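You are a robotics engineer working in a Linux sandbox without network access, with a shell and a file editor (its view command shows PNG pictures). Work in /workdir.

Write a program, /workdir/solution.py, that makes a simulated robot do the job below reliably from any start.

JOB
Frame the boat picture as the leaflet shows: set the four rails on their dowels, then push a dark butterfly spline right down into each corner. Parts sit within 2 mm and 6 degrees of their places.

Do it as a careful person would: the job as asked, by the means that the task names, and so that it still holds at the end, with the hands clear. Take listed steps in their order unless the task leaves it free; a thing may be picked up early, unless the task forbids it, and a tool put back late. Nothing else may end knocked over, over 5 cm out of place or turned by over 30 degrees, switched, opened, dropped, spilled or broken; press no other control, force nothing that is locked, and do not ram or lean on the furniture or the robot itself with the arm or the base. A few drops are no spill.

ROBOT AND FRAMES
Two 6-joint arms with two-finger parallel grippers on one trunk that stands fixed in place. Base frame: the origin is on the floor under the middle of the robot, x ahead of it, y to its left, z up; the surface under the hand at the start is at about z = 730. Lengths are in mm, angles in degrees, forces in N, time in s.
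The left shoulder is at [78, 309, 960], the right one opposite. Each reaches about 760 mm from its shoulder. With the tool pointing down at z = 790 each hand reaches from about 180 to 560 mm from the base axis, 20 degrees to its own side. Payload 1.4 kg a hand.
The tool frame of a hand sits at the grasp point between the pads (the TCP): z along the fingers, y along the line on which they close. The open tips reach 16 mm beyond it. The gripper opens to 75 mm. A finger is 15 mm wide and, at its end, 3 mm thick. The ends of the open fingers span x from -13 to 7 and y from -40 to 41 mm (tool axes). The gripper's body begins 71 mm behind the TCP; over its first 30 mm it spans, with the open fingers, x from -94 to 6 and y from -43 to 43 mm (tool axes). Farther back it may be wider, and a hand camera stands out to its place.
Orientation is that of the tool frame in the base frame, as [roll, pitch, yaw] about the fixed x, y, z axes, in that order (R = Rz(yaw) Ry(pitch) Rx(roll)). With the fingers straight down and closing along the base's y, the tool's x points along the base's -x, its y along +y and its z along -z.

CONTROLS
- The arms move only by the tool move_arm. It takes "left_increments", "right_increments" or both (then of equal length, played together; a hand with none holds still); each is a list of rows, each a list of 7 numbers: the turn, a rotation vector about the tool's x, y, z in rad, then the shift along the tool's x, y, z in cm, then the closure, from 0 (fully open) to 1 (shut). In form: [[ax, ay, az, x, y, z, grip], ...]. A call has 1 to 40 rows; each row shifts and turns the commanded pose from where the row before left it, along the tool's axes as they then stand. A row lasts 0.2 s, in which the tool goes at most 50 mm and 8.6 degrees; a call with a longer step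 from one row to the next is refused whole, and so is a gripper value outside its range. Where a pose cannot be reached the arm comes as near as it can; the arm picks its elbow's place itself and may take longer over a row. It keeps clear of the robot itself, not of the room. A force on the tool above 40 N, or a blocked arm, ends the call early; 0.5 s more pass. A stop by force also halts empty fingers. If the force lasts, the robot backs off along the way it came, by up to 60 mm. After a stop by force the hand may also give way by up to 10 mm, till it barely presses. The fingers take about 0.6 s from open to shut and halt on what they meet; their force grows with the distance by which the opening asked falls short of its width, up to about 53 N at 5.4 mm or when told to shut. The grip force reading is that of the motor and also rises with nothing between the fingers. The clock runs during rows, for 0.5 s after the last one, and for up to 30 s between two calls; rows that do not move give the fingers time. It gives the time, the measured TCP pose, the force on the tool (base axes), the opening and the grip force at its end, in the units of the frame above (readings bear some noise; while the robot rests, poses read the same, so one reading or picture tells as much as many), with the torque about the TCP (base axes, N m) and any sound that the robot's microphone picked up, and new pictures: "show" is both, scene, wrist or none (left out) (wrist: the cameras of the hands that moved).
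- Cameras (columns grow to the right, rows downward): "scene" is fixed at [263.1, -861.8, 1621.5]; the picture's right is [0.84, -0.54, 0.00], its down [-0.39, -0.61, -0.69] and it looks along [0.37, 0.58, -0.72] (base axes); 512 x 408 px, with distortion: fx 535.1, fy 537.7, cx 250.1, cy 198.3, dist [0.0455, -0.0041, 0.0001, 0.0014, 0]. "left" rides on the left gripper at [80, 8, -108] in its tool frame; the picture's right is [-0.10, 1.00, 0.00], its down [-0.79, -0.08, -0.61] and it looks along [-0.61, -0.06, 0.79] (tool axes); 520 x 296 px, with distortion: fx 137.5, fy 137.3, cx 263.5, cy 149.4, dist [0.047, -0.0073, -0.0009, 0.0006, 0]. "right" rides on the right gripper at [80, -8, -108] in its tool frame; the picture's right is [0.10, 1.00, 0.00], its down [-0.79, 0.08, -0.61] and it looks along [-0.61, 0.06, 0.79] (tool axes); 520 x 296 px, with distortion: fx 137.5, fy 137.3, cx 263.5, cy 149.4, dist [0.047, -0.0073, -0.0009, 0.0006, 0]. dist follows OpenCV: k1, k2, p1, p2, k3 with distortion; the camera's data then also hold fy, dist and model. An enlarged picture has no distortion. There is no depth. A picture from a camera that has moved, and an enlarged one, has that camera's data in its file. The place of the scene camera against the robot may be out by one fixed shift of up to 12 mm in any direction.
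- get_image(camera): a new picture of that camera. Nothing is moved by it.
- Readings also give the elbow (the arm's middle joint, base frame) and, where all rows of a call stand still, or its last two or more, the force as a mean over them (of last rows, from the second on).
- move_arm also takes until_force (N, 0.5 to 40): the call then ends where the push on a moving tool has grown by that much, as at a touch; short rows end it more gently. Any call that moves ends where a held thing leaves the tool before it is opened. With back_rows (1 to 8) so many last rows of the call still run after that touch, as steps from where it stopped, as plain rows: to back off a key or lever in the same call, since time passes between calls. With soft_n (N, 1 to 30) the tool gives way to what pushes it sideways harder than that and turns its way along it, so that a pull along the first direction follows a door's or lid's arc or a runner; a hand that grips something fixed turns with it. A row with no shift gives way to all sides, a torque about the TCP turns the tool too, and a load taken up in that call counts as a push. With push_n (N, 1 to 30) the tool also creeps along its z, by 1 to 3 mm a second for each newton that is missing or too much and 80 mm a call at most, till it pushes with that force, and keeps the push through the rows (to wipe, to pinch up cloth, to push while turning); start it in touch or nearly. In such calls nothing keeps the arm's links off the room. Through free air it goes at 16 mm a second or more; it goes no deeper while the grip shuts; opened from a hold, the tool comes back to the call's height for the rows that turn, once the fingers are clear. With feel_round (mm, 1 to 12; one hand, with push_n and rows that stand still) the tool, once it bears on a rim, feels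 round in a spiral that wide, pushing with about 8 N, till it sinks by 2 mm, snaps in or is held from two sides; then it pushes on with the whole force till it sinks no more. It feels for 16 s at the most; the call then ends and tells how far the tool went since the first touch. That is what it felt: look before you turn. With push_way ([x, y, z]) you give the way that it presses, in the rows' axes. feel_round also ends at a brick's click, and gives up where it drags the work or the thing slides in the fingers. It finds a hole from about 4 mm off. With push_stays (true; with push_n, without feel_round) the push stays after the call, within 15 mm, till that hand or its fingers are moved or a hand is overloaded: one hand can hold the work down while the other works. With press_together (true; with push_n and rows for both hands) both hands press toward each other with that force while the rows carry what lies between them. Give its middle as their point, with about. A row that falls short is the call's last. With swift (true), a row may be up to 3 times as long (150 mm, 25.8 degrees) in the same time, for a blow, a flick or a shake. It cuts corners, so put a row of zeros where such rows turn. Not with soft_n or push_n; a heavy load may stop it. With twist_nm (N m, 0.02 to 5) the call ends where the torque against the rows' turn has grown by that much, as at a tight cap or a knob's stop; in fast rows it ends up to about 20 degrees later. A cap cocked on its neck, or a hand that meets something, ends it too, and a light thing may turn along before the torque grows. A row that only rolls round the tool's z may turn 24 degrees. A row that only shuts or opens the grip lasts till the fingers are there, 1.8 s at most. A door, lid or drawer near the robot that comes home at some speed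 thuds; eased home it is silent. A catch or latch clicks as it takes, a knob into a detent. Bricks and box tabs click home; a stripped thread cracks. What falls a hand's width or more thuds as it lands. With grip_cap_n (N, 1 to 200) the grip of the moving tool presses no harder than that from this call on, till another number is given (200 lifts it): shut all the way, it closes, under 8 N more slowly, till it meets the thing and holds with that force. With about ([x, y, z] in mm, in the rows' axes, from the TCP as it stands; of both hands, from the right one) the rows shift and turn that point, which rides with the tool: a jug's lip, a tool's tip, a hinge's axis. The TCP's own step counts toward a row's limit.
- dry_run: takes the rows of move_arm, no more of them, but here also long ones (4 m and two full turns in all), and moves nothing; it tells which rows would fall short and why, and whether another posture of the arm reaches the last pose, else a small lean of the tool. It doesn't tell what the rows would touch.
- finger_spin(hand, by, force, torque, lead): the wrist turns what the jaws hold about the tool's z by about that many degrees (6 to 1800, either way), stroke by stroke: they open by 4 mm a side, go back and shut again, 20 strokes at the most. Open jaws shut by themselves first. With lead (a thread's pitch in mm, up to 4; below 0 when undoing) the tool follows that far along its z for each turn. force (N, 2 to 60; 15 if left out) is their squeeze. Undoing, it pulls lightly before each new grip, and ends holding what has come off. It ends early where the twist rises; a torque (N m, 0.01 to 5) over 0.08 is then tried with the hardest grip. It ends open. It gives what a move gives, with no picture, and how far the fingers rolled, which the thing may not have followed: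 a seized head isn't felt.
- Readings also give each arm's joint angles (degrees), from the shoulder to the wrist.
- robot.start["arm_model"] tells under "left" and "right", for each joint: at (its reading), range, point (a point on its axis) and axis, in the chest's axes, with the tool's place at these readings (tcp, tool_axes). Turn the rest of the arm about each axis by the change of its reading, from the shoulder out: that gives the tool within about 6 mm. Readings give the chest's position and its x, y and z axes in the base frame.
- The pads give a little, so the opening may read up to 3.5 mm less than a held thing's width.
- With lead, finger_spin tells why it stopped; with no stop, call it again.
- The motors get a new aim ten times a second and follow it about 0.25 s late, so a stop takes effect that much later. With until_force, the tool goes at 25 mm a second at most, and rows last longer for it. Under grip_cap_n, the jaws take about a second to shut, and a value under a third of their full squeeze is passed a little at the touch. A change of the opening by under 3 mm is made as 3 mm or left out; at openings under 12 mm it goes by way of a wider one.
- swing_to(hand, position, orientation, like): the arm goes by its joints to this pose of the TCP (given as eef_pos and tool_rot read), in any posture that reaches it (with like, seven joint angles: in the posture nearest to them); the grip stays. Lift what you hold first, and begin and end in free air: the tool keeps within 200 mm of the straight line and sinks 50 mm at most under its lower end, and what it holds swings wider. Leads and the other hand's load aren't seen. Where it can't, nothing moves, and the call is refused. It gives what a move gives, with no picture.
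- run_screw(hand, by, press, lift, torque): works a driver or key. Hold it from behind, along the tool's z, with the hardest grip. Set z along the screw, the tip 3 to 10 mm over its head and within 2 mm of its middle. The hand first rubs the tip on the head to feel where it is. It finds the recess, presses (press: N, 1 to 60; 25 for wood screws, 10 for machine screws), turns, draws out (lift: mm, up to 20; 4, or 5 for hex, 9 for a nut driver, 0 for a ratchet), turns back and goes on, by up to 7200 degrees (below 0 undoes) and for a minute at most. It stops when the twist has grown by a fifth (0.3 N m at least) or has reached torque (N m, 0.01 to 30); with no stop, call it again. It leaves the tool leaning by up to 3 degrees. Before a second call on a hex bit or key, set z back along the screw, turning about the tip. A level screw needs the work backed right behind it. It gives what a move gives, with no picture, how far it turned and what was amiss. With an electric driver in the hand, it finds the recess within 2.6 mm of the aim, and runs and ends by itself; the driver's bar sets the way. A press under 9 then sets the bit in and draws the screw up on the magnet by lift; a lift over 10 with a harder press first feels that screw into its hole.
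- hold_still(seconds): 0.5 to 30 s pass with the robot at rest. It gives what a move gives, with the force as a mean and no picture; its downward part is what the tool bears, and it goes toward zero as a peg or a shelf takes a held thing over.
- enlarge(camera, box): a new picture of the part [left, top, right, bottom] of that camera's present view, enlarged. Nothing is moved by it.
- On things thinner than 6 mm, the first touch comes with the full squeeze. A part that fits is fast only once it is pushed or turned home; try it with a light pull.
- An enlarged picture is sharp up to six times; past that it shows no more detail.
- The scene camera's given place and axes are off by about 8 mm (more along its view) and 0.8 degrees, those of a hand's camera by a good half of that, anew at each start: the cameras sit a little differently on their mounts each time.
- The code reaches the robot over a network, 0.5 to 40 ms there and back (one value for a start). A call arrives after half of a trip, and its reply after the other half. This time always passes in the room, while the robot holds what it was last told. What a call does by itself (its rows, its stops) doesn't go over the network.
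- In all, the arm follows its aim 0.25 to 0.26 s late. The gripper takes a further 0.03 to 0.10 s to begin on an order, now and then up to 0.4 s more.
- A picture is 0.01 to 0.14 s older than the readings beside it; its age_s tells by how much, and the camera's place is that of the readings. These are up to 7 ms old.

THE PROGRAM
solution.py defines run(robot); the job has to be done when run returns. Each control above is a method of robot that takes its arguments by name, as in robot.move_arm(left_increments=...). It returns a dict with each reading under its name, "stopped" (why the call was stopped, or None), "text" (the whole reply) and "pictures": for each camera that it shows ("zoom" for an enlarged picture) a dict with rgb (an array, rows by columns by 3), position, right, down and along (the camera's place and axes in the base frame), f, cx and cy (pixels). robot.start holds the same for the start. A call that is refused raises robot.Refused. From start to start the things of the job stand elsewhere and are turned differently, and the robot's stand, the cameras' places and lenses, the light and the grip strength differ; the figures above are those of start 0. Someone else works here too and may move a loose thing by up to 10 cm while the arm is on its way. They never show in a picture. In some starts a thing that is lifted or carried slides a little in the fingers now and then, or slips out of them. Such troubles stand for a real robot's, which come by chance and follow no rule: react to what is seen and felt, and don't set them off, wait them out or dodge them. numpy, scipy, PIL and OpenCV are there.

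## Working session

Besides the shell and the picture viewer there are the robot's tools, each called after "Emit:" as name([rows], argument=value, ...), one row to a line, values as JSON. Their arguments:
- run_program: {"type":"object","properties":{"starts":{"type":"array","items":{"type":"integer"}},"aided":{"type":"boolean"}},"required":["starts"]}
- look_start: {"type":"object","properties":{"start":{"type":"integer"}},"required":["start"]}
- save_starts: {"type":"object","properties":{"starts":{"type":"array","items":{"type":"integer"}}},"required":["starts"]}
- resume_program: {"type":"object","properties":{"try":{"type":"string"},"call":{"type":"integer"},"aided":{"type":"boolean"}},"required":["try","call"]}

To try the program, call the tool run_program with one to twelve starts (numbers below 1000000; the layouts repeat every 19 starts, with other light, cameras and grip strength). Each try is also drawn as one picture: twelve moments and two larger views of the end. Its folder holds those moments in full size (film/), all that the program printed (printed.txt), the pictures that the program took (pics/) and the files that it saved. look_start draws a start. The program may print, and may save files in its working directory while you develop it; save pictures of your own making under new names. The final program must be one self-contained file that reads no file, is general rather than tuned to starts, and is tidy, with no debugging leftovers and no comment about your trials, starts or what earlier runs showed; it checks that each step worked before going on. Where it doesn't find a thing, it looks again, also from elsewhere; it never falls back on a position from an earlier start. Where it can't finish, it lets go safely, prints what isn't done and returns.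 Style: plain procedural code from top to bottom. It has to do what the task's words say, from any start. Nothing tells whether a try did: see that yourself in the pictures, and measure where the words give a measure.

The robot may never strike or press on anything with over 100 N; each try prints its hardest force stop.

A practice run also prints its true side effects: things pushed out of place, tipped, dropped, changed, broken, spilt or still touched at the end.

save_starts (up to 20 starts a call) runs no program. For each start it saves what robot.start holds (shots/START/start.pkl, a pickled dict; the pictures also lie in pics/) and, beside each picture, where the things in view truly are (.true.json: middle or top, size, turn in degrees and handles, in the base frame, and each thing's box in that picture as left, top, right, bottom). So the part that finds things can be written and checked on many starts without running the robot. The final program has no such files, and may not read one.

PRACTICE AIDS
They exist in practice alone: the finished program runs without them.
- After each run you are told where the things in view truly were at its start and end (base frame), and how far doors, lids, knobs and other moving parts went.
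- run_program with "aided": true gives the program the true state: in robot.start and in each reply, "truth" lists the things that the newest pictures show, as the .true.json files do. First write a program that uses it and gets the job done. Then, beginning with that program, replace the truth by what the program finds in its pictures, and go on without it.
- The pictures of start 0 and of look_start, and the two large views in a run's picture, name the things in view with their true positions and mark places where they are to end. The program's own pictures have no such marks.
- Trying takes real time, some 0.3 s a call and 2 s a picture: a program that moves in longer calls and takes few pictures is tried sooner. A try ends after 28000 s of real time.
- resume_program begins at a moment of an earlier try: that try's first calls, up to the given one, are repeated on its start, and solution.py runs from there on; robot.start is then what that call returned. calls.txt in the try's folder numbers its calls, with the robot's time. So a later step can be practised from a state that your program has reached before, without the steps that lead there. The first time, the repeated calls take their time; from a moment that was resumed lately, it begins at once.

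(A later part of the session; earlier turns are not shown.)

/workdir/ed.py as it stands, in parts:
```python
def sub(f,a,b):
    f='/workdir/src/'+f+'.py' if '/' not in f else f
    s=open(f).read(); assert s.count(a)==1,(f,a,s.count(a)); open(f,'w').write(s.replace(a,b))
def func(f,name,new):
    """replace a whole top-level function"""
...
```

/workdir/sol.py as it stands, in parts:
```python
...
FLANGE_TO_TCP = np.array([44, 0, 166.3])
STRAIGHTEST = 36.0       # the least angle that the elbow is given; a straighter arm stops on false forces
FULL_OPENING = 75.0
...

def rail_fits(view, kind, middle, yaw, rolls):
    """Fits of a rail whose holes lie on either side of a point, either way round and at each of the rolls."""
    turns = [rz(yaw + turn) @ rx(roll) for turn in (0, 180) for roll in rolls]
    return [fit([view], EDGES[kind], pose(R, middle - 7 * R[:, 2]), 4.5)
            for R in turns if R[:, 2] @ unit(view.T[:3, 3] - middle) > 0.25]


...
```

```bash
cd /workdir; cat src/h_do.py src/z_run.py
```

```text
# ---------------------------------------------------------------- handling

MITRE_ROOM = 0.45     # a short rail goes in this far outward, to clear the long rails' ends


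def grasp(hand, goal, width):
    """Lower the open fingers round a thing and shut them. True if they hold something of its width."""
    if not (settle(hand, raised(goal, 17), 1.5) and settle(hand, goal, 1)):
        return False
    set_opening(hand, 0)
    note("  shut", opening(hand), width, (tool_pose(hand) - goal)[:3, 3], W.now[hand + "_contact_force"])  #dev
    return width - 6 < opening(hand) < width + 4


def let_go(hand, width):
    """Open the fingers and draw them up along their pads, so as not to lift what leans on them."""
    set_opening(hand, width)
    W.held, closing = None, aimed_pose(hand)[:3, 1]
    push(hand, HOVER * unit((0, 0, 1) - closing[2] * closing))


def tow_picture(plan):
    """Pull the picture some way toward where both arms can work on it, after clearing its way."""
    note("tow", plan.hand, plan.pitch, plan.cost, plan.gain, plan.pull, plan.handle, len(plan.struck), plan.end)  #dev
    if plan.struck:
        clear_one_of(plan.struck)
        return
    hand, W.tows = plan.hand, W.tows + 1
    set_opening(hand, plan.width + 14)
    if travel(hand, raised(W.picture @ plan.hold, HOVER)) and see_picture(hand):
        goal = W.picture @ plan.hold
        pull = plan.pull * min(1, (150 - 2 * plan.pitch) / np.linalg.norm(plan.pull))
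        while np.linalg.norm(pull) > 10 and (clearance(shifted(goal, pull), plan.width, [STAND]) < 0
                                             or not within_reach(hand, shifted(goal, pull), 0)):
            pull *= 0.9
        if grasp(hand, goal, plan.width):
            slide(hand, pull)
            W.picture = shifted(W.picture, flat((tool_pose(hand) - goal)[:3, 3]))
            W.place += 1
        let_go(hand, plan.width + 14)
    find_picture(hand)
    look_around(hand, W.picture[:3, 3] - (110, 0, 0))


def measure_grip(views):
    """Fit the held part, which may have slid in the fingers. False if it isn't seen."""
    held, tool = W.held, views[0].tool
    rail = held.kind in RAILS
    guesses = (tool @ pose(ry(turn), (along, 0, down)) @ held.in_hand for along, down, turn in itertools.product(
        (0, -7, 7, -14, 14) if rail else (0, -3, 3), (0, 4), (0, -10, 10, -22, 22)))
    best = first_good(itertools.chain(
        [fit(views, EDGES[held.kind], tool @ held.in_hand, 2.5 if rail else 1.5, (9, 9, 9, 2, 5, 5))],
        (fit(views, EDGES[held.kind], guess, 4 if rail else 2) for guess in guesses)))
    note("    in hand", best.score, best.hits, to_vector(inv(held.in_hand) @ inv(tool) @ best.T) * DEG)  #dev
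    if best.score > 0.65:
        held.in_hand = inv(tool) @ best.T
    return best.score > 0.65


def sits_still(views):
    """Whether the held part is as it was in the fingers. Against a dark pocket a spline's
    distance can't be told, so only a change across the line of sight counts."""
    held, before = W.held, W.held.in_hand
    seen = measure_grip(views)
    if held.kind == "spline":
        ray = unit((before - W.mount[views[0].hand])[:3, 3])
        seen = seen and np.linalg.norm(np.cross((held.in_hand - before)[:3, 3], ray)) < 0.6
        held.in_hand = before
    return seen


def holding(hand):
    """Whether a part is still in the hand; if it has slipped out, remember where."""
    if W.held and opening(hand) < 4:
        note("LOST", tool_pose(hand)[:3, 3])  #dev
        T = tool_pose(hand) @ W.held.in_hand
        W.held, W.fallen, W.fallen_along = None, T[:3, 3], T[:3, 0]
    return W.held is not None


def held_views(hand, margin):
    return close_views(hand, W.held.kind, tool_pose(hand) @ W.held.in_hand, margin)


def pick_up(hand, part, grip):
    """Take a loose part with a grip and lift it. True if it is in the hand."""
    note("pick", hand, part.kind, part.T[:3, 3], grip.cost, grip.opening, to_vector(pose(rx(180)) @ grip.hold) * DEG)  #dev
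    set_opening(hand, grip.opening)
    planned = part.T
    if not (travel(hand, raised(part.T @ grip.hold, HOVER)) and refit(hand, part)):
        return False
    goal = pose(rz(bearing((part.T @ grip.hold)[:, 1]) - bearing((planned @ grip.hold)[:, 1])) @ planned[:3, :3],
                part.T[:3, 3]) @ grip.hold
    distance, angle = apart(part.T, planned)
    if distance > 12 or angle > 40 or slack(hand, goal) < -3:
        return False
    if not grasp(hand, goal, grip.width):
        let_go(hand, grip.opening)
        return False
    forget(part)
    W.held = SimpleNamespace(hand=hand, kind=part.kind, in_hand=squeezed(inv(tool_pose(hand)) @ part.T, grip.axis),
                             width=grip.width, origin=goal, tries=part.tries)
    lift(hand, HOVER + 10)
    if holding(hand):
        measure_grip(held_views(hand, 10))
    return holding(hand)


def set_down(hand):
    """Put the held part down on a free place, or else back where it was. False if it slipped out."""
    held, blocked = W.held, []
    for attempt in range(7):
        places = [T for T in free_places(hand, held.kind) if all(apart(T, tried)[0] > 40 for tried in blocked)]
        way = way_down(hand, held.kind, held.in_hand, held.width, places)
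        goal = way[0] if way else held.origin
        there = apart(aimed_pose(hand), raised(goal, HOVER))[0] < 15
        arrived = travel(hand, raised(goal, HOVER))
        if not holding(hand):
            return False
        if not arrived:
            continue
        if not there and attempt < 3:
            point = (goal @ held.in_hand)[:3, 3]
            measure_grip(held_views(hand, 10))
            take_stock(snap(hand, square(point, 130)), point, 130)
            continue
        note("set down", (goal @ held.in_hand)[:3, 3], way and way[1])  #dev
        if settle(hand, raised(goal, 10), 1.5) and settle(hand, raised(goal, 1), 1.5):
            lift(hand, -2.5)
        if (tool_pose(hand) - goal)[2, 3] < 5 or attempt == 6:
            break
        blocked.append(goal @ held.in_hand)
        lift(hand, HOVER)
    if not holding(hand):
        return False
    T = tool_pose(hand) @ held.in_hand
    if held.kind in RAILS and tilt(T[:3, 2]) > 30:
        W.fallen = T[:3, 3]
    else:
        W.parts.append(SimpleNamespace(kind=held.kind, T=straightened(held.kind, T), score=0.5, tries=held.tries))
    let_go(hand, held.width + 12)
    return True


def misplacement(kind, T, slot):
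    """How far a part's holes, or the corners of its foot, are beside and above their places in a slot."""
    probes = np.array([(sign * HOLE_AT.get(kind, 10), 0, -HALF_SIZE[kind][2]) for sign in (1, -1)])
    off = apply(inv(slot) @ T, probes) - probes
    return np.linalg.norm(off[:, :2], axis=1).max(), off[:, 2].min(), off[:, 2].max()


def line_up(hand, slot):
    """Steer the held part by sight as it sinks toward its slot; going one way only keeps the joints'
    friction steady. Gives the slot's pose once the part hangs right over it, or None."""
    low = (tool_pose(hand) @ W.held.in_hand - W.picture @ slot)[2, 3]
    for step in range(18):
        if low < DOWEL_TOP + 1.5:
            lift(hand, 13)
            low += 11
        height = low - max(2.2, 0.55 * (low - 17))
        if not (nudge(hand, raised(W.picture @ slot, height) @ inv(W.held.in_hand)) and holding(hand)):
            return None
        views = held_views(hand, 30)
        result = sits_still(views) and first_good(fit_picture(views, W.picture, reach) for reach in (5, 2.4))
        if not result:
            return None
        level = rz(bearing(result.T[:, 0]))
        W.picture = pose(level, apply(result.T, slot[:3, 3]) - level @ slot[:3, 3])
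        beside, low, _ = misplacement(W.held.kind, views[0].tool @ W.held.in_hand, W.picture @ slot)
        note("   line up", beside, low, to_vector(inv(W.picture @ slot) @ views[0].tool @ W.held.in_hand) * DEG)  #dev
        if beside < 0.65 + 0.03 * step and low < 21.5:
            return W.picture @ slot
    return None


def lower_into(hand, target):
    """Let the lined-up part down into its slot. False if it stands on the rim instead."""
    def height():
        return (tool_pose(hand) @ W.held.in_hand - target)[2, 3]

    tips = apply(tool_pose(hand), FINGER_OUTLINE)[:, 2].min() - height() - W.picture[2, 3]
    end = max(DOWEL_TOP + 1.5 - tips, 0) if W.held.kind == "spline" else -0.5
    for goal in (9, 8, end, end, end):
        aim = (aimed_pose(hand) - tool_pose(hand))[2, 3]
        if height() > goal + 1.5 and aim > -6.5 and not lift(hand, max(goal - height(), -10), 2):
            return False
        note("   lower", to_vector(inv(target) @ tool_pose(hand) @ W.held.in_hand) * DEG, (aimed_pose(hand) - tool_pose(hand))[:3, 3], W.now[hand + "_contact_force"])  #dev
        if goal == 8 and height() > 11.5:
            return False
    return height() < max(end + 3, 6)


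def put_in(hand):
    """Put the held part into a slot. Gives the slot's index, or None with the part perhaps still held."""
    kind = W.held.kind
    for _ in range(7):
        way = holding(hand) and way_in(hand, kind, W.held.in_hand, W.held.width, margin=0)
        if not way:
            return None
        index, W.held.in_hand = way
        slot = SLOTS[kind][index] @ pose(None, (0, MITRE_ROOM * (kind == "short"), 0))
        note("put in", kind, index)  #dev
        if not (travel(hand, raised(W.picture @ slot, HOVER) @ inv(W.held.in_hand)) and holding(hand)):
            continue
        if not see_picture(hand):
            find_picture(hand)
            continue
        if not measure_grip(held_views(hand, 10)):
            continue
        target = line_up(hand, slot)
        if target is not None and lower_into(hand, target) or not holding(hand):
            let_go(hand, 2 * HALF_SIZE[kind][int(kind in RAILS)] + 7)
            return index
        lift(hand, 25)
    return None


def inspect(hand, kind, index):
    """Measure a part in its slot from where the hand is: its pose and its misplacement, or None."""
    views = close_views(hand, kind, W.picture @ SLOTS[kind][index], 30)
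    picture = first_good(fit_picture(views, W.picture, reach) for reach in (5, 2.4))
    if picture is None:
        return None
    slot = picture.T @ SLOTS[kind][index]
    blockers = blocking([(other_kind, picture.T @ SLOTS[other_kind][at]) for other_kind, at in W.seated - {(kind, index)}])
    best = first_good((fit(views, EDGES[kind], raised(slot, height), 2.4 if kind in RAILS else 1.5, (9, 9, 9, 2, 5, 5),
                           blockers) for height in (0, 3, 7, 11, 14)), 0.9)
    best = right_way_round(views, kind, best, blockers)
    if kind == "spline":      # its distance shows less well than that it stands in line with its pocket
        ray = unit((best.T - views[0].T)[:3, 3])
        best.T = shifted(best.T, ray * np.clip(flat((slot - best.T)[:3, 3]) @ ray / (1.02 - ray[2] ** 2), -7, 7))
    note("inspect", kind, index, best.score, best.hits, misplacement(kind, best.T, slot), to_vector(inv(slot) @ best.T) * DEG, tilt((best.T - views[0].T)[:3, 3]))  #dev
    return (best.T, *misplacement(kind, best.T, slot)) if best.score > 0.6 else None


def press(hand, kind, index, proud, newtons):
    """Push a part that stands proud of its slot straight down with the shut fingertips. True if it took the force."""
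    slot, options = W.picture @ SLOTS[kind][index], []
    top = raised(slot, HALF_SIZE[kind][2] + proud)[:3, 3]
    for pitch, turn in itertools.product(range(-24, 25, 8), range(0, 360, 30)):
        tool = tips_at(pointing_down(bearing(slot[:, 1]) + turn, pitch), pitch, 0, top)
        if within_reach(hand, tool, 4) and clearance(tool, 0, [STAND]) > 0:
            options.append((abs(pitch + 6) + 40 * bool(turn % 180) + 0.1 * apart(tool, aimed_pose(hand))[1], tool))
    if not options:
        return False
    hold = inv(W.picture) @ min(options, key=lambda entry: entry[0])[1]
    set_opening(hand, 0)
    if not (travel(hand, raised(W.picture @ hold, 30)) and see_picture(hand)):
        return False
    goal, force = W.picture @ hold, 0
    if settle(hand, raised(goal, 12), 2) and settle(hand, raised(goal, 4), 1.5):
        idle = W.now[hand + "_contact_force"][2]
        for _ in range(3 + int(newtons / 3 + proud / 2)):
            aside = flat((goal - tool_pose(hand))[:3, 3])
            if force > newtons or not push(hand, 0.4 * aside - (0, 0, 3), 1.5):
                break
            force = W.now[hand + "_contact_force"][2] - idle
            note("  pressed", (tool_pose(hand) - goal)[:3, 3], apart(tool_pose(hand), goal)[1], (aimed_pose(hand) - goal)[:3, 3], W.now[hand + "_contact_force"])  #dev
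    lift(hand, HOVER + 10)
    return force > newtons


def confirm(hand, kind, index, looking=True):
    """Check that a part sits right down in its slot; looking tells whether the hand is over it already.
    A spline is pushed home first, and so is a rail that stands proud, harder each time.
    A part that still doesn't sit is a loose one again."""
    last, pushes = None, 0
    W.seated.add((kind, index))
    for attempt in range(5):
        if attempt or not looking:
            look_at(hand, apply(W.picture, SLOTS[kind][index][:3, 3]), 200, attempt - looking, slant=32)
        found = inspect(hand, kind, index) if see_picture(hand) or find_picture(hand) else None
        if found is None:
            continue
        last, beside, low, high = found
        if beside < 1.8 and high < 1.5 and (kind in RAILS or (kind, index) in W.pushed):
            return True
        if beside < 2.5 and low < 12.5 and attempt < 4 and press(hand, kind, index, max(low, 0), 16 + 4 * pushes):
            W.pushed.add((kind, index))
            pushes += 1
    W.seated.discard((kind, index))
    W.pushed.discard((kind, index))
    if last is None:
        W.fallen = apply(W.picture, SLOTS[kind][index][:3, 3])
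    else:
        W.parts.append(SimpleNamespace(kind=kind, T=last, score=0.5, tries=0))
    return False


def rake(hand, rail):
    """Pull a rail that is beyond grasping toward the arm, after clearing its way."""
    hook = hooks(hand, rail)
    if hook is None:
        return False
    tool, way = hook
    length = np.clip(beyond_base(hand, rail.T[:3, 3]) - 525, 30, 100)
    while length > 25 and in_the_way(rail, way * length, 19):
        length -= 4
    blockers = in_the_way(rail, way * length, 19)
    note("rake", rail.T[:3, 3], tilt(tool[:3, 2]), length, way, len(blockers))  #dev
    if blockers:
        return clear_one_of(blockers)
    set_opening(hand, 0)
    planned = rail.T
    if not (travel(hand, raised(tool, HOVER)) and refit(hand, rail)) or apart(rail.T, planned)[0] > 10:
        return False
    goal = shifted(tool, (rail.T - planned)[:3, 3])
    if settle(hand, raised(goal, 16), 1.5) and settle(hand, goal, 1.2):
        slide(hand, way * (length + 8))
        push(hand, -5 * way)
    lift(hand, HOVER)
    forget(rail)
    look_around(hand, planned[:3, 3] + way * length)
    find_boards()
    return True


def hand_for(part):
    """The hand on a part's side; after many tries, the hands take turns at a part that both can reach."""
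    hand = nearer_hand(part.T[:3, 3])
    if part.tries > 2 and part.tries % 2 and beyond_base(other(hand), part.T[:3, 3]) < 560:
        return other(hand)
    return hand


def clear_away(part):
    """Move a part to a free place near its arm, standing as it should."""
    hand = hand_for(part)
    grip = grip_for_setting_aside(hand, part)
    if grip is not None:
        return pick_up(hand, part, grip) and set_down(hand)
    if part.kind in RAILS and beyond_base(hand, part.T[:3, 3]) > 525:
        return rake(hand, part)
    neighbours = [known for known in W.parts if known is not part and distances(part.T[:3, 3], *part_box(known)) < 60]
    for known in neighbours:
        grip = examine(known) and grip_for_setting_aside(hand, known)
        if grip:
            return pick_up(hand, known, grip) and set_down(hand)
    return False


def clear_one_of(parts):
    part = min(parts, key=lambda part: part.tries)
    part.tries += 1
    return examine(part) and clear_away(part)


def work_on(part, due):
    """Put a loose part in if it is due and can go straight there; else bring it to where it can."""
    part.tries += 1
    if not examine(part):
        return
    hand = hand_for(part)
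    for index in open_slots(part.kind):
        offs = [misplacement(part.kind, T, W.picture @ SLOTS[part.kind][index]) for T in turned_ways(part.kind, part.T)]
        if any(beside < 2.5 and high < 4 for beside, _, high in offs):
            forget(part)
            confirm(hand, part.kind, index, looking=False)
            return
    grip = grip_for_slot(hand, part) if due else None
    if grip is None:
        clear_away(part)
    elif pick_up(hand, part, grip):
        index = put_in(hand)
        if index is not None:
            confirm(hand, part.kind, index)
        elif holding(hand):
            set_down(hand)


# ---------------------------------------------------------------- the job

def start_up(robot):
    W.__dict__.clear()
    W.robot, W.now = robot, robot.start
    W.chest = np.array(robot.start["chest position"], float)
    W.picture, W.sightings, W.place, W.misfit, W.tows = None, [], 0, 0, 0
    W.parts, W.seated, W.pushed, W.held = [], set(), set(), None
    W.fallen, W.fallen_along = None, np.zeros(3)
    W.boards, W.mistakes, W.surveys, W.surface = [], [], 0, np.zeros(MAP_SHAPE, np.float32)
    W.errors, W.unseat, W.aim, W.closure, W.mount, W.wood = {}, {}, {}, {}, {}, {}
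    W.straightest = dict.fromkeys(HANDS, STRAIGHTEST)
    W.dice = np.random.default_rng(0)
    for hand in HANDS:
        set_errors(hand, np.zeros(11))
        W.aim[hand], W.closure[hand] = read_pose(hand), 0.0
        W.mount[hand] = inv(read_pose(hand)) @ camera_pose(robot.start["pictures"][hand])


def calibrate():
    if not all(calibrate_camera(hand) for hand in HANDS):
        print("The hand cameras could not be calibrated.")
        return False
    for hand in HANDS:
        if not find_picture(hand, sight_picture):
            print("The boat picture was not found.")
            return False
        calibrate_arm(hand, 6)
    return True


def bring_picture_near(stuck):
    """Tow the picture if that helps. False if it stays where it is."""
    tolerance = -50 if stuck else 27 if W.seated else 15
    plan = plan_towing() if present_awkwardness() > tolerance and W.tows < 16 else None
    if plan is None or plan.gain < 6:
        return False
    tow_picture(plan)
    return True


def all_sit():
    """Look once more at each part in its slot."""
    def middle(slot):
        return apply(W.picture, SLOTS[slot[0]][slot[1]][:3, 3])

    return all(confirm(nearer_hand(middle(slot)), *slot, looking=False)
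               for slot in sorted(W.seated, key=lambda slot: middle(slot)[1]))


def assemble():
    """Work through the leaflet's order: long rails, short rails, splines."""
    calibrated_near = False
    for _ in range(70):
        due = next((kind for kind in KINDS if open_slots(kind)), None)
        if due is None:
            if all_sit():
                return
        elif W.fallen is not None:
            point, W.fallen = W.fallen, None
            for way in range(5):
                search_near(point, way)
        elif not loose(due) or (lacking() and W.surveys < 2):
            if W.surveys > 7:
                return
            survey()
        else:
            strays = [part for part in W.parts if part.score and on_the_picture(part) and part.tries < 8]
            part = min(strays or loose(due), key=lambda part: (part.tries // 4, -part.T[1, 3]))
            if not strays and bring_picture_near(stuck=part.tries > 4):
                continue
            if not calibrated_near:
                calibrated_near = True
                for hand in HANDS:
                    calibrate_arm(hand, 4)
            work_on(part, part.kind == due)


def run(robot):
    start_up(robot)
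    if calibrate():
        assemble()
    if W.held and holding(W.held.hand):
        set_down(W.held.hand)
    for hand in HANDS:
        stow(hand)
    missing = [f"{len(open_slots(kind))} {NAMES[kind]}" for kind in KINDS if open_slots(kind)]
    print("Not in place: " + ", ".join(missing) + "." if missing else "The picture is framed.")
```

```bash
cd /workdir; cat ed.py; cat dg.py; cat dev_tail.py; du -sh runs; df -h /workdir | tail -1
```

```text
def sub(f,a,b):
    f='/workdir/src/'+f+'.py' if '/' not in f else f
    s=open(f).read(); assert s.count(a)==1,(f,a,s.count(a)); open(f,'w').write(s.replace(a,b))
def func(f,name,new):
    """replace a whole top-level function"""
    import re
    f='/workdir/src/'+f+'.py'
    s=open(f).read(); m=re.search(r'^def '+name+r'\(.*?(?=^\S|\Z)',s,re.S|re.M); assert m,(f,name)
    m=re.search(r'^def '+name+r'\(.*?\n(?=\n\n\S|\n*\Z)',s,re.S|re.M)
    new=new.strip('\n')
    open(f,'w').write(s[:m.start()]+(new+'\n'+s[m.end():] if new else s[m.end()+2:]))
"""dg.py RUN: per start, counts of the notable events"""
import sys,glob,re,collections
for d in sorted(glob.glob(f'runs/{int(sys.argv[1]):03d}_*')):
    N=[l.split() for l in open(d+'/notes.txt')]
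    c=collections.Counter()
    for l in N:
        w=l[1]
        if w in('tow','rake','pick','survey','LOST','HALTED','STOPPED','inspect'): c[w]+=1
        elif w=='put': c['put '+l[3]]+=1
        elif w=='set': c['set']+=1
        elif w=='line': c['line']+=1
        elif w=='refit' and (l[3]=='None' or float(l[3].strip('[,'))<0.72): c['badfit']+=1
    print(d[9:],dict(c))


# ---- development wrapper
import pickle, traceback, time as _time
np.set_printoptions(precision=1, suppress=True, linewidth=200, legacy='1.25')
DEG = np.array([1, 1, 1, 57.3, 57.3, 57.3])
NOTES = []
def _r(a):
    if isinstance(a, (float, np.floating)): return round(float(a), 2)
    if isinstance(a, (list, tuple)): return [_r(b) for b in a]
    if isinstance(a, np.ndarray): return _r(a.round(1).tolist())
    return a
def note(*a):
    NOTES.append(f"{len(getattr(W.robot, 'log', [])) - 1 if not hasattr(W.robot, 'i') else W.robot.i} " + " ".join(str(_r(b)) for b in a))
    if ECHO: print(NOTES[-1])
ECHO = False
_run = run
class _Spy:
    def __init__(s, r):
        s.r = r; s.start = r.start; s.Refused = r.Refused; s.log = [('start', {}, r.start)]
    def __getattr__(s, n):
        if n == 'i': raise AttributeError
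        def f(**k):
            a = getattr(s.r, n)(**k); s.log.append((n, k, a))
            if a.get('stopped'): note('STOPPED', a['stopped'])
            return a
        return f
def run(robot):
    spy = _Spy(robot); t = _time.process_time(); NOTES.clear()
    try:
        _run(spy)
    except Exception:
        print(traceback.format_exc()[-600:])
    finally:
        pickle.dump(spy.log, open('log.pkl', 'wb'))
        open('notes.txt', 'w').write("\n".join(NOTES) + "\n")
        print('calls', len(spy.log), 'cpu', round(_time.process_time() - t), 't', W.now['t'])
8.9G	runs
/dev/vda        252G   12G   70G  14% /
```

```bash
cd /workdir; python dg.py 022 2>&1 | cut -c1-220 | head -150
```

```text
start23 {'survey': 1, 'tow': 4, 'rake': 3, 'pick': 10, 'put long': 2, 'line': 77, 'inspect': 22, 'set': 2, 'put short': 3, 'put spline': 11}
start25 {'survey': 1, 'tow': 2, 'pick': 12, 'STOPPED': 1, 'HALTED': 1, 'LOST': 1, 'set': 3, 'put long': 2, 'line': 46, 'inspect': 20, 'put short': 2, 'put spline': 4}
start28 {'survey': 1, 'tow': 3, 'pick': 14, 'badfit': 3, 'set': 5, 'put long': 2, 'line': 138, 'inspect': 20, 'put short': 9, 'put spline': 4}
start33 {'survey': 1, 'tow': 3, 'rake': 1, 'pick': 13, 'set': 3, 'put long': 3, 'line': 79, 'inspect': 20, 'put short': 4, 'STOPPED': 1, 'HALTED': 1, 'LOST': 1, 'badfit': 4, 'put spline': 5}
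start43 {'survey': 1, 'tow': 1, 'pick': 11, 'set': 3, 'put long': 2, 'line': 68, 'inspect': 20, 'put short': 2, 'put spline': 6}
start87 {'badfit': 2, 'survey': 1, 'tow': 4, 'pick': 11, 'set': 3, 'rake': 1, 'put long': 2, 'line': 76, 'inspect': 20, 'put short': 2, 'put spline': 4}
```

```bash
cd /workdir; python - <<'E'
from ed import *
func('f_find','rail_fits','')
sub('b_arm','# the least angle that the elbow is given; a straighter arm stops on false forces','# the least angle that the elbow is given, so that the arm is never stretched out')
E
grep -n "rail_fits" src/*.py; grep -v "settle\|picture\|in hand\|slide" runs/022_start28/notes.txt | awk '/put in short/{f=1} f' | cut -c1-170 | head -150
```

```text
401 put in short 1
408    line up 2.34 30.81 [-2.3, 0.1, 30.9, -0.1, 0.2, 0.3]
411    line up 0.54 25.58 [-0.3, 0.3, 25.6, -0.1, 0.1, 0.2]
414    line up 0.27 20.61 [0.2, -0.1, 20.7, -0.2, 0.2, 0.2]
415    lower [-0.3, 0.1, 13.6, -0.4, 0.1, 0.1] [-0.2, -1.0, -2.9] [2.6, -2.7, 6.5]
416    lower [-0.3, -0.7, 12.6, -0.4, -0.0, 0.0] [0.6, -0.9, -7.5] [5.1, -2.4, 10.8]
417 put in short 1
424    line up 1.42 34.8 [1.3, -0.3, 35.1, 0.1, -0.6, -0.1]
427    line up 1.38 29.03 [1.1, -0.7, 29.3, 0.0, -0.5, -0.1]
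430    line up 1.81 21.88 [1.8, 0.1, 21.9, 0.0, 0.0, -0.2]
433    line up 3.28 17.36 [-1.0, -2.9, 17.7, -0.4, 0.5, -0.3]
436    line up 3.36 14.77 [-1.1, -3.0, 14.8, -0.2, -0.0, -0.2]
440    line up 3.36 27.75 [2.9, 1.4, 28.1, 0.4, -0.5, -0.2]
443    line up 1.37 25.06 [0.4, -1.2, 25.1, -0.2, -0.1, -0.2]
446    line up 1.54 23.63 [0.1, -1.3, 23.6, -0.2, 0.0, 0.3]
449    line up 3.78 18.03 [-1.9, -3.0, 18.3, -0.5, 0.4, 0.4]
452    line up 0.64 17.89 [0.2, -0.4, 17.9, 0.1, 0.0, 0.4]
453    lower [1.4, 0.0, 12.9, 0.2, -0.0, 0.4] [1.7, 0.8, -4.0] [-8.4, 6.1, 5.2]
454    lower [0.8, -0.0, 11.8, 0.1, -0.1, 0.4] [1.8, 0.2, -7.8] [-2.1, 1.3, 9.7]
455 put in short 1
462    line up 2.97 29.05 [-2.0, -1.9, 29.1, -0.6, 0.2, 0.4]
465    line up 2.37 25.08 [-1.0, -1.9, 25.1, -0.5, -0.0, 0.3]
468    line up 0.93 21.89 [-0.6, -0.6, 21.9, 0.1, -0.1, 0.2]
471    line up 1.61 23.25 [0.9, 1.1, 23.4, 0.4, -0.3, -0.2]
474    line up 0.22 21.29 [-0.2, 0.0, 21.4, 0.2, -0.1, -0.3]
475    lower [-0.5, 0.7, 13.9, 0.3, -0.2, -0.3] [1.8, 0.2, -2.3] [0.1, -1.1, 3.7]
476    lower [-0.6, -0.1, 11.8, 0.3, -0.2, -0.3] [2.6, 0.3, -6.1] [4.9, -2.0, 11.0]
477 put in short 1
484    line up 2.94 34.51 [2.7, -0.7, 34.9, -0.1, -0.6, -0.3]
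487    line up 1.67 29.29 [1.0, -1.3, 29.3, 0.0, -0.0, -0.1]
490    line up 2.26 22.53 [0.1, -2.2, 22.6, -0.3, 0.2, -0.1]
493    line up 1.98 20.75 [0.3, -1.9, 20.8, -0.2, 0.2, -0.0]
496    line up 1.58 19.45 [1.1, -1.1, 19.5, -0.1, -0.0, -0.0]
499    line up 1.26 17.84 [1.2, -0.3, 17.9, -0.0, -0.0, 0.0]
502    line up 1.64 17.14 [1.6, 0.4, 17.3, 0.1, -0.2, 0.1]
505    line up 0.35 14.53 [-0.2, -0.2, 14.6, 0.0, -0.1, 0.1]
506    lower [-0.5, -0.8, 9.2, 0.0, -0.2, 0.2] [2.8, 0.3, -1.1] [5.2, -2.6, 5.4]
506    lower [-0.5, -0.8, 9.2, 0.0, -0.2, 0.2] [2.8, 0.3, -1.1] [5.2, -2.6, 5.4]
507    lower [-0.7, -1.7, 6.8, 0.2, -0.0, 0.1] [3.7, 0.5, -8.4] [3.9, -2.8, 14.1]
507    lower [-0.7, -1.7, 6.8, 0.2, -0.0, 0.1] [3.7, 0.5, -8.4] [3.9, -2.8, 14.1]
507    lower [-0.7, -1.7, 6.8, 0.2, -0.0, 0.1] [3.7, 0.5, -8.4] [3.9, -2.8, 14.1]
508 put in short 1
515    line up 2.69 31.31 [2.1, 0.9, 32.8, -0.3, -2.5, -0.4]
518    line up 2.31 24.39 [2.1, 0.5, 24.7, -0.4, -0.6, -0.3]
521    line up 3.1 17.81 [-2.0, -2.2, 17.9, -0.5, 0.3, -0.3]
524    line up 1.78 21.11 [1.4, 0.9, 21.2, 0.1, -0.1, 0.3]
527    line up 5.75 14.94 [-3.7, -4.1, 15.0, -0.6, 0.1, 0.3]
531    line up 1.55 28.65 [1.2, 0.8, 28.8, 0.2, -0.2, 0.2]
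534    line up 3.69 23.66 [-2.4, -2.6, 23.9, -0.5, 0.5, 0.1]
537    line up 2.82 19.05 [-1.5, -2.2, 19.3, -0.5, 0.4, 0.1]
540    line up 2.56 15.39 [-1.4, -2.0, 15.5, -0.2, 0.2, 0.2]
544    line up 3.21 29.24 [2.5, 1.9, 29.4, 0.3, -0.3, 0.0]
547    line up 3.17 19.03 [-1.9, -2.4, 19.3, -0.4, 0.4, 0.1]
550    line up 3.79 22.76 [2.9, 2.3, 23.0, 0.4, -0.4, 0.1]
553    line up 2.72 17.31 [-1.4, -2.2, 17.6, -0.3, 0.4, 0.1]
556    line up 2.26 17.57 [-1.1, -1.9, 17.8, -0.4, 0.3, 0.0]
559    line up 1.25 14.24 [-0.3, -1.2, 14.4, -0.1, -0.2, 0.0]
563    line up 0.68 23.7 [0.0, -0.7, 23.9, 0.1, -0.4, 0.0]
566    line up 3.55 28.33 [2.8, 2.0, 28.7, 0.5, -0.6, -0.0]
569    line up 1.25 23.19 [1.0, 0.6, 23.3, 0.1, -0.1, -0.1]
570 put in short 1
577    line up 1.94 33.54 [-1.0, -1.5, 33.5, -0.1, -0.0, -0.1]
580    line up 1.25 25.02 [1.1, 0.5, 25.1, 0.0, -0.2, -0.2]
583    line up 1.75 18.11 [-0.8, -1.4, 18.2, -0.3, 0.2, -0.2]
586    line up 3.17 15.02 [-1.9, -2.3, 15.2, -0.4, 0.3, -0.2]
590    line up 3.72 23.66 [-2.4, -2.7, 23.8, -0.4, 0.3, -0.1]
593    line up 0.85 24.58 [-0.1, -0.8, 24.7, 0.1, -0.1, 0.0]
596    line up 1.14 22.84 [-0.3, -1.0, 22.9, 0.1, -0.1, 0.1]
599    line up 2.46 19.12 [-1.2, -2.0, 19.2, -0.0, 0.1, 0.2]
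602    line up 4.76 22.38 [3.6, 2.8, 22.8, 0.8, -0.7, 0.2]
605    line up 2.07 17.71 [-0.8, -1.8, 17.8, -0.2, 0.1, 0.2]
608    line up 0.77 18.88 [0.2, -0.6, 18.9, 0.1, 0.1, 0.2]
609    lower [-2.1, -3.3, 13.5, -0.2, 0.5, 0.1] [4.9, -0.1, -5.2] [5.5, -4.6, 7.9]
610    lower [-3.4, -2.4, 12.0, -0.1, 0.6, 0.3] [4.3, -1.5, -9.3] [-6.1, 5.3, 11.3]
611 put in short 1
618    line up 4.05 32.7 [-2.6, -3.0, 32.8, -0.2, -0.1, 0.1]
621    line up 3.19 26.82 [-1.7, -2.6, 26.9, 0.0, -0.1, 0.2]
624    line up 2.09 24.47 [-1.0, -1.8, 24.6, 0.1, -0.3, 0.2]
627    line up 5.77 17.15 [-3.6, -4.5, 17.2, -0.2, 0.0, 0.1]
630    line up 1.31 19.13 [-0.3, -1.2, 19.4, 0.2, -0.4, 0.2]
633    line up 1.2 18.23 [-0.2, -1.1, 18.4, 0.1, -0.3, 0.1]
636    line up 1.59 17.43 [-0.5, -1.4, 17.6, 0.0, -0.2, 0.2]
639    line up 1.41 16.31 [-0.4, -1.1, 16.4, 0.0, -0.1, -0.4]
642    line up 2.35 13.97 [-1.0, -1.8, 14.0, -0.2, 0.1, -0.5]
646    line up 6.17 20.62 [-4.2, -4.2, 20.8, -0.4, 0.3, -0.4]
649    line up 1.19 24.21 [-1.1, -0.5, 24.3, 0.4, -0.2, -0.3]
652    line up 3.64 20.93 [-2.8, -2.1, 21.1, 0.0, 0.3, -0.3]
655    line up 4.22 20.35 [-3.2, -2.5, 20.5, 0.0, 0.3, -0.3]
658    line up 2.32 21.11 [-1.9, -1.3, 21.1, 0.3, -0.0, 0.2]
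661    line up 3.39 19.79 [-2.7, -2.0, 19.8, 0.2, 0.1, 0.1]
664    line up 3.08 19.44 [-3.0, -0.8, 19.5, 0.2, -0.1, 0.3]
667    line up 4.71 15.95 [-4.2, -2.0, 16.0, -0.1, 0.0, 0.2]
671    line up 2.25 28.32 [-2.2, -0.1, 28.4, 0.2, -0.1, 0.3]
677 set down [340.0, 400.0, 737.0] 0.05
687   refit short [1.0, 303, [339.3, 400.7, 738.3], [-0.6, -0.4, 1.4, 0.6, 0.4, 0.1]]
687 pick left short [339.3, 400.7, 738.3] 2.0 44.0 [-3.7, -0.0, -13.1, -0.0, 0.0, -0.0]
691   refit short [0.98, 268, [340.2, 398.6, 737.0], [2.3, 0.1, -1.2, -0.3, -0.3, -0.3]]
699   shut 27.0 28.0 [2.8, -0.9, 0.5] [-0.3, 0.0, 0.7]
702 put in short 1
709    line up 5.8 31.11 [-1.8, -5.4, 31.2, -0.7, 0.2, -0.1]
712    line up 3.21 25.3 [-2.1, -2.3, 25.4, -0.4, 0.2, 0.1]
715    line up 1.85 20.47 [-1.6, -0.7, 20.7, -0.3, 0.4, 0.2]
718    line up 0.78 16.97 [-0.6, 0.4, 17.0, 0.1, 0.0, 0.2]
721    line up 1.15 16.05 [0.0, 1.0, 16.1, 0.1, -0.1, 0.2]
724    line up 3.73 17.89 [1.9, 3.0, 18.1, 0.5, -0.3, 0.2]
727    line up 1.38 13.63 [-1.3, -0.3, 13.8, 0.1, 0.3, 0.2]
731    line up 1.1 24.16 [-0.1, 1.0, 24.2, 0.2, -0.1, 0.1]
734    line up 1.02 24.27 [-0.3, 1.0, 24.3, 0.1, -0.0, -0.0]
737    line up 1.86 22.29 [-1.7, -0.6, 22.4, -0.2, 0.3, 0.0]
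740    line up 1.76 21.37 [-1.7, -0.4, 21.5, -0.2, 0.3, 0.1]
743    line up 0.85 20.79 [-0.6, 0.6, 20.8, 0.1, -0.0, -0.0]
744    lower [-1.5, 0.0, 12.9, 0.0, 0.3, -0.0] [3.7, -1.3, -2.6] [-3.2, 2.4, 4.6]
745    lower [-1.5, 0.1, 11.4, 0.0, 0.4, -0.0] [3.5, -1.2, -6.0] [-1.5, 0.9, 10.1]
746    lower [-1.5, 0.8, -0.5, 0.1, 0.2, -0.0] [2.9, -1.2, -4.1] [-4.3, 2.5, 5.7]
746    lower [-1.5, 0.8, -0.5, 0.1, 0.2, -0.0] [2.9, -1.2, -4.1] [-4.3, 2.5, 5.7]
746    lower [-1.5, 0.8, -0.5, 0.1, 0.2, -0.0] [2.9, -1.2, -4.1] [-4.3, 2.5, 5.7]
751 inspect short 1 0.97 260 [0.22, -0.18, 0.04] [-0.2, 0.1, -0.1, 0.0, -0.2, -0.1] 35.41
755   refit short [1.0, 232, [502.5, -308.4, 744.8], [1.6, -0.1, -1.3, -3.4, 0.2, -0.2]]
755 pick right short [502.5, -308.4, 744.8] 0.0 44.0 [-2.5, -0.0, -12.7, 0.0, 0.0, -0.0]
759   refit short [0.98, 265, [503.2, -310.3, 744.4], [2.0, 0.4, -0.4, -0.5, -0.3, -0.1]]
766   shut 27.0 28.0 [0.1, -0.3, -1.1] [-0.5, 0.3, 1.1]
769 put in short 0
776    line up 1.22 30.62 [-0.5, 0.9, 30.7, 0.5, -0.1, -0.3]
779    line up 1.02 24.78 [-0.6, -0.6, 24.8, -0.2, -0.1, -0.3]
782    line up 0.99 23.06 [-0.4, -0.7, 23.1, -0.2, -0.0, -0.2]
785    line up 1.09 20.28 [-0.6, -0.7, 20.4, 0.2, 0.2, -0.2]
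788    line up 1.36 18.91 [-1.1, -0.7, 19.0, 0.0, 0.1, 0.2]
791    line up 1.34 17.95 [-1.2, -0.5, 18.0, 0.2, 0.2, 0.2]
794    line up 1.13 15.71 [-0.6, -0.8, 15.8, -0.4, -0.1, 0.2]
798    line up 3.53 25.55 [2.2, -2.5, 25.6, -0.4, -0.1, 0.3]
801    line up 1.96 24.68 [1.0, -1.5, 24.7, -0.1, -0.0, 0.3]
804    line up 1.93 22.18 [-1.6, 0.9, 22.3, 0.3, 0.2, 0.3]
807    line up 1.87 20.61 [-1.4, 0.9, 20.8, 0.2, 0.3, 0.4]
810    line up 0.21 19.32 [-0.1, -0.1, 19.4, -0.1, 0.1, 0.0]
811    lower [0.6, -0.4, 9.5, -0.2, -0.0, -0.1] [-0.7, 0.0, -0.9] [0.6, 0.1, 2.0]
811    lower [0.6, -0.4, 9.5, -0.2, -0.0, -0.1] [-0.7, 0.0, -0.9] [0.6, 0.1, 2.0]
812    lower [0.5, 0.0, 0.4, -0.0, 0.1, -0.1] [-0.4, 0.0, -1.7] [-2.1, -4.1, 6.5]
812    lower [0.5, 0.0, 0.4, -0.0, 0.1, -0.1] [-0.4, 0.0, -1.7] [-2.1, -4.1, 6.5]
812    lower [0.5, 0.0, 0.4, -0.0, 0.1, -0.1] [-0.4, 0.0, -1.7] [-2.1, -4.1, 6.5]
817 inspect short 0 0.95 257 [0.04, -0.15, -0.06] [0.0, 0.0, -0.1, 0.1, -0.1, -0.0] 25.91
820   refit spline [0.92, 196, [467.0, 335.6, 751.5], [-0.3, 0.5, -0.6, -0.3, -0.7, -0.1]]
820 pick left spline [467.0, 335.6, 751.5] 0.0 38.0 [0.0, -2.5, -16.0, 0.0, 0.0, -90.0]
823   refit spline [0.94, 231, [469.0, 336.4, 751.9], [-1.5, -1.6, 0.4, -0.1, -0.4, 0.4]]
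830   shut 21.0 22.0 [-0.1, -0.2, 0.5] [5.3, 0.7, 2.6]
832 put in spline 2
837    line up 1.32 32.26 [-1.3, 0.4, 32.3, -0.1, -0.2, 0.4]
839    line up 1.14 26.09 [-0.5, 1.0, 26.1, -0.0, -0.2, -0.3]
841    line up 1.14 21.45 [-0.4, 1.0, 21.5, 0.2, -0.1, -0.3]
843    line up 0.85 19.92 [0.3, 0.7, 19.9, 0.1, -0.1, -0.2]
845    line up 0.64 19.26 [0.6, 0.0, 19.3, -0.1, -0.1, -0.1]
```

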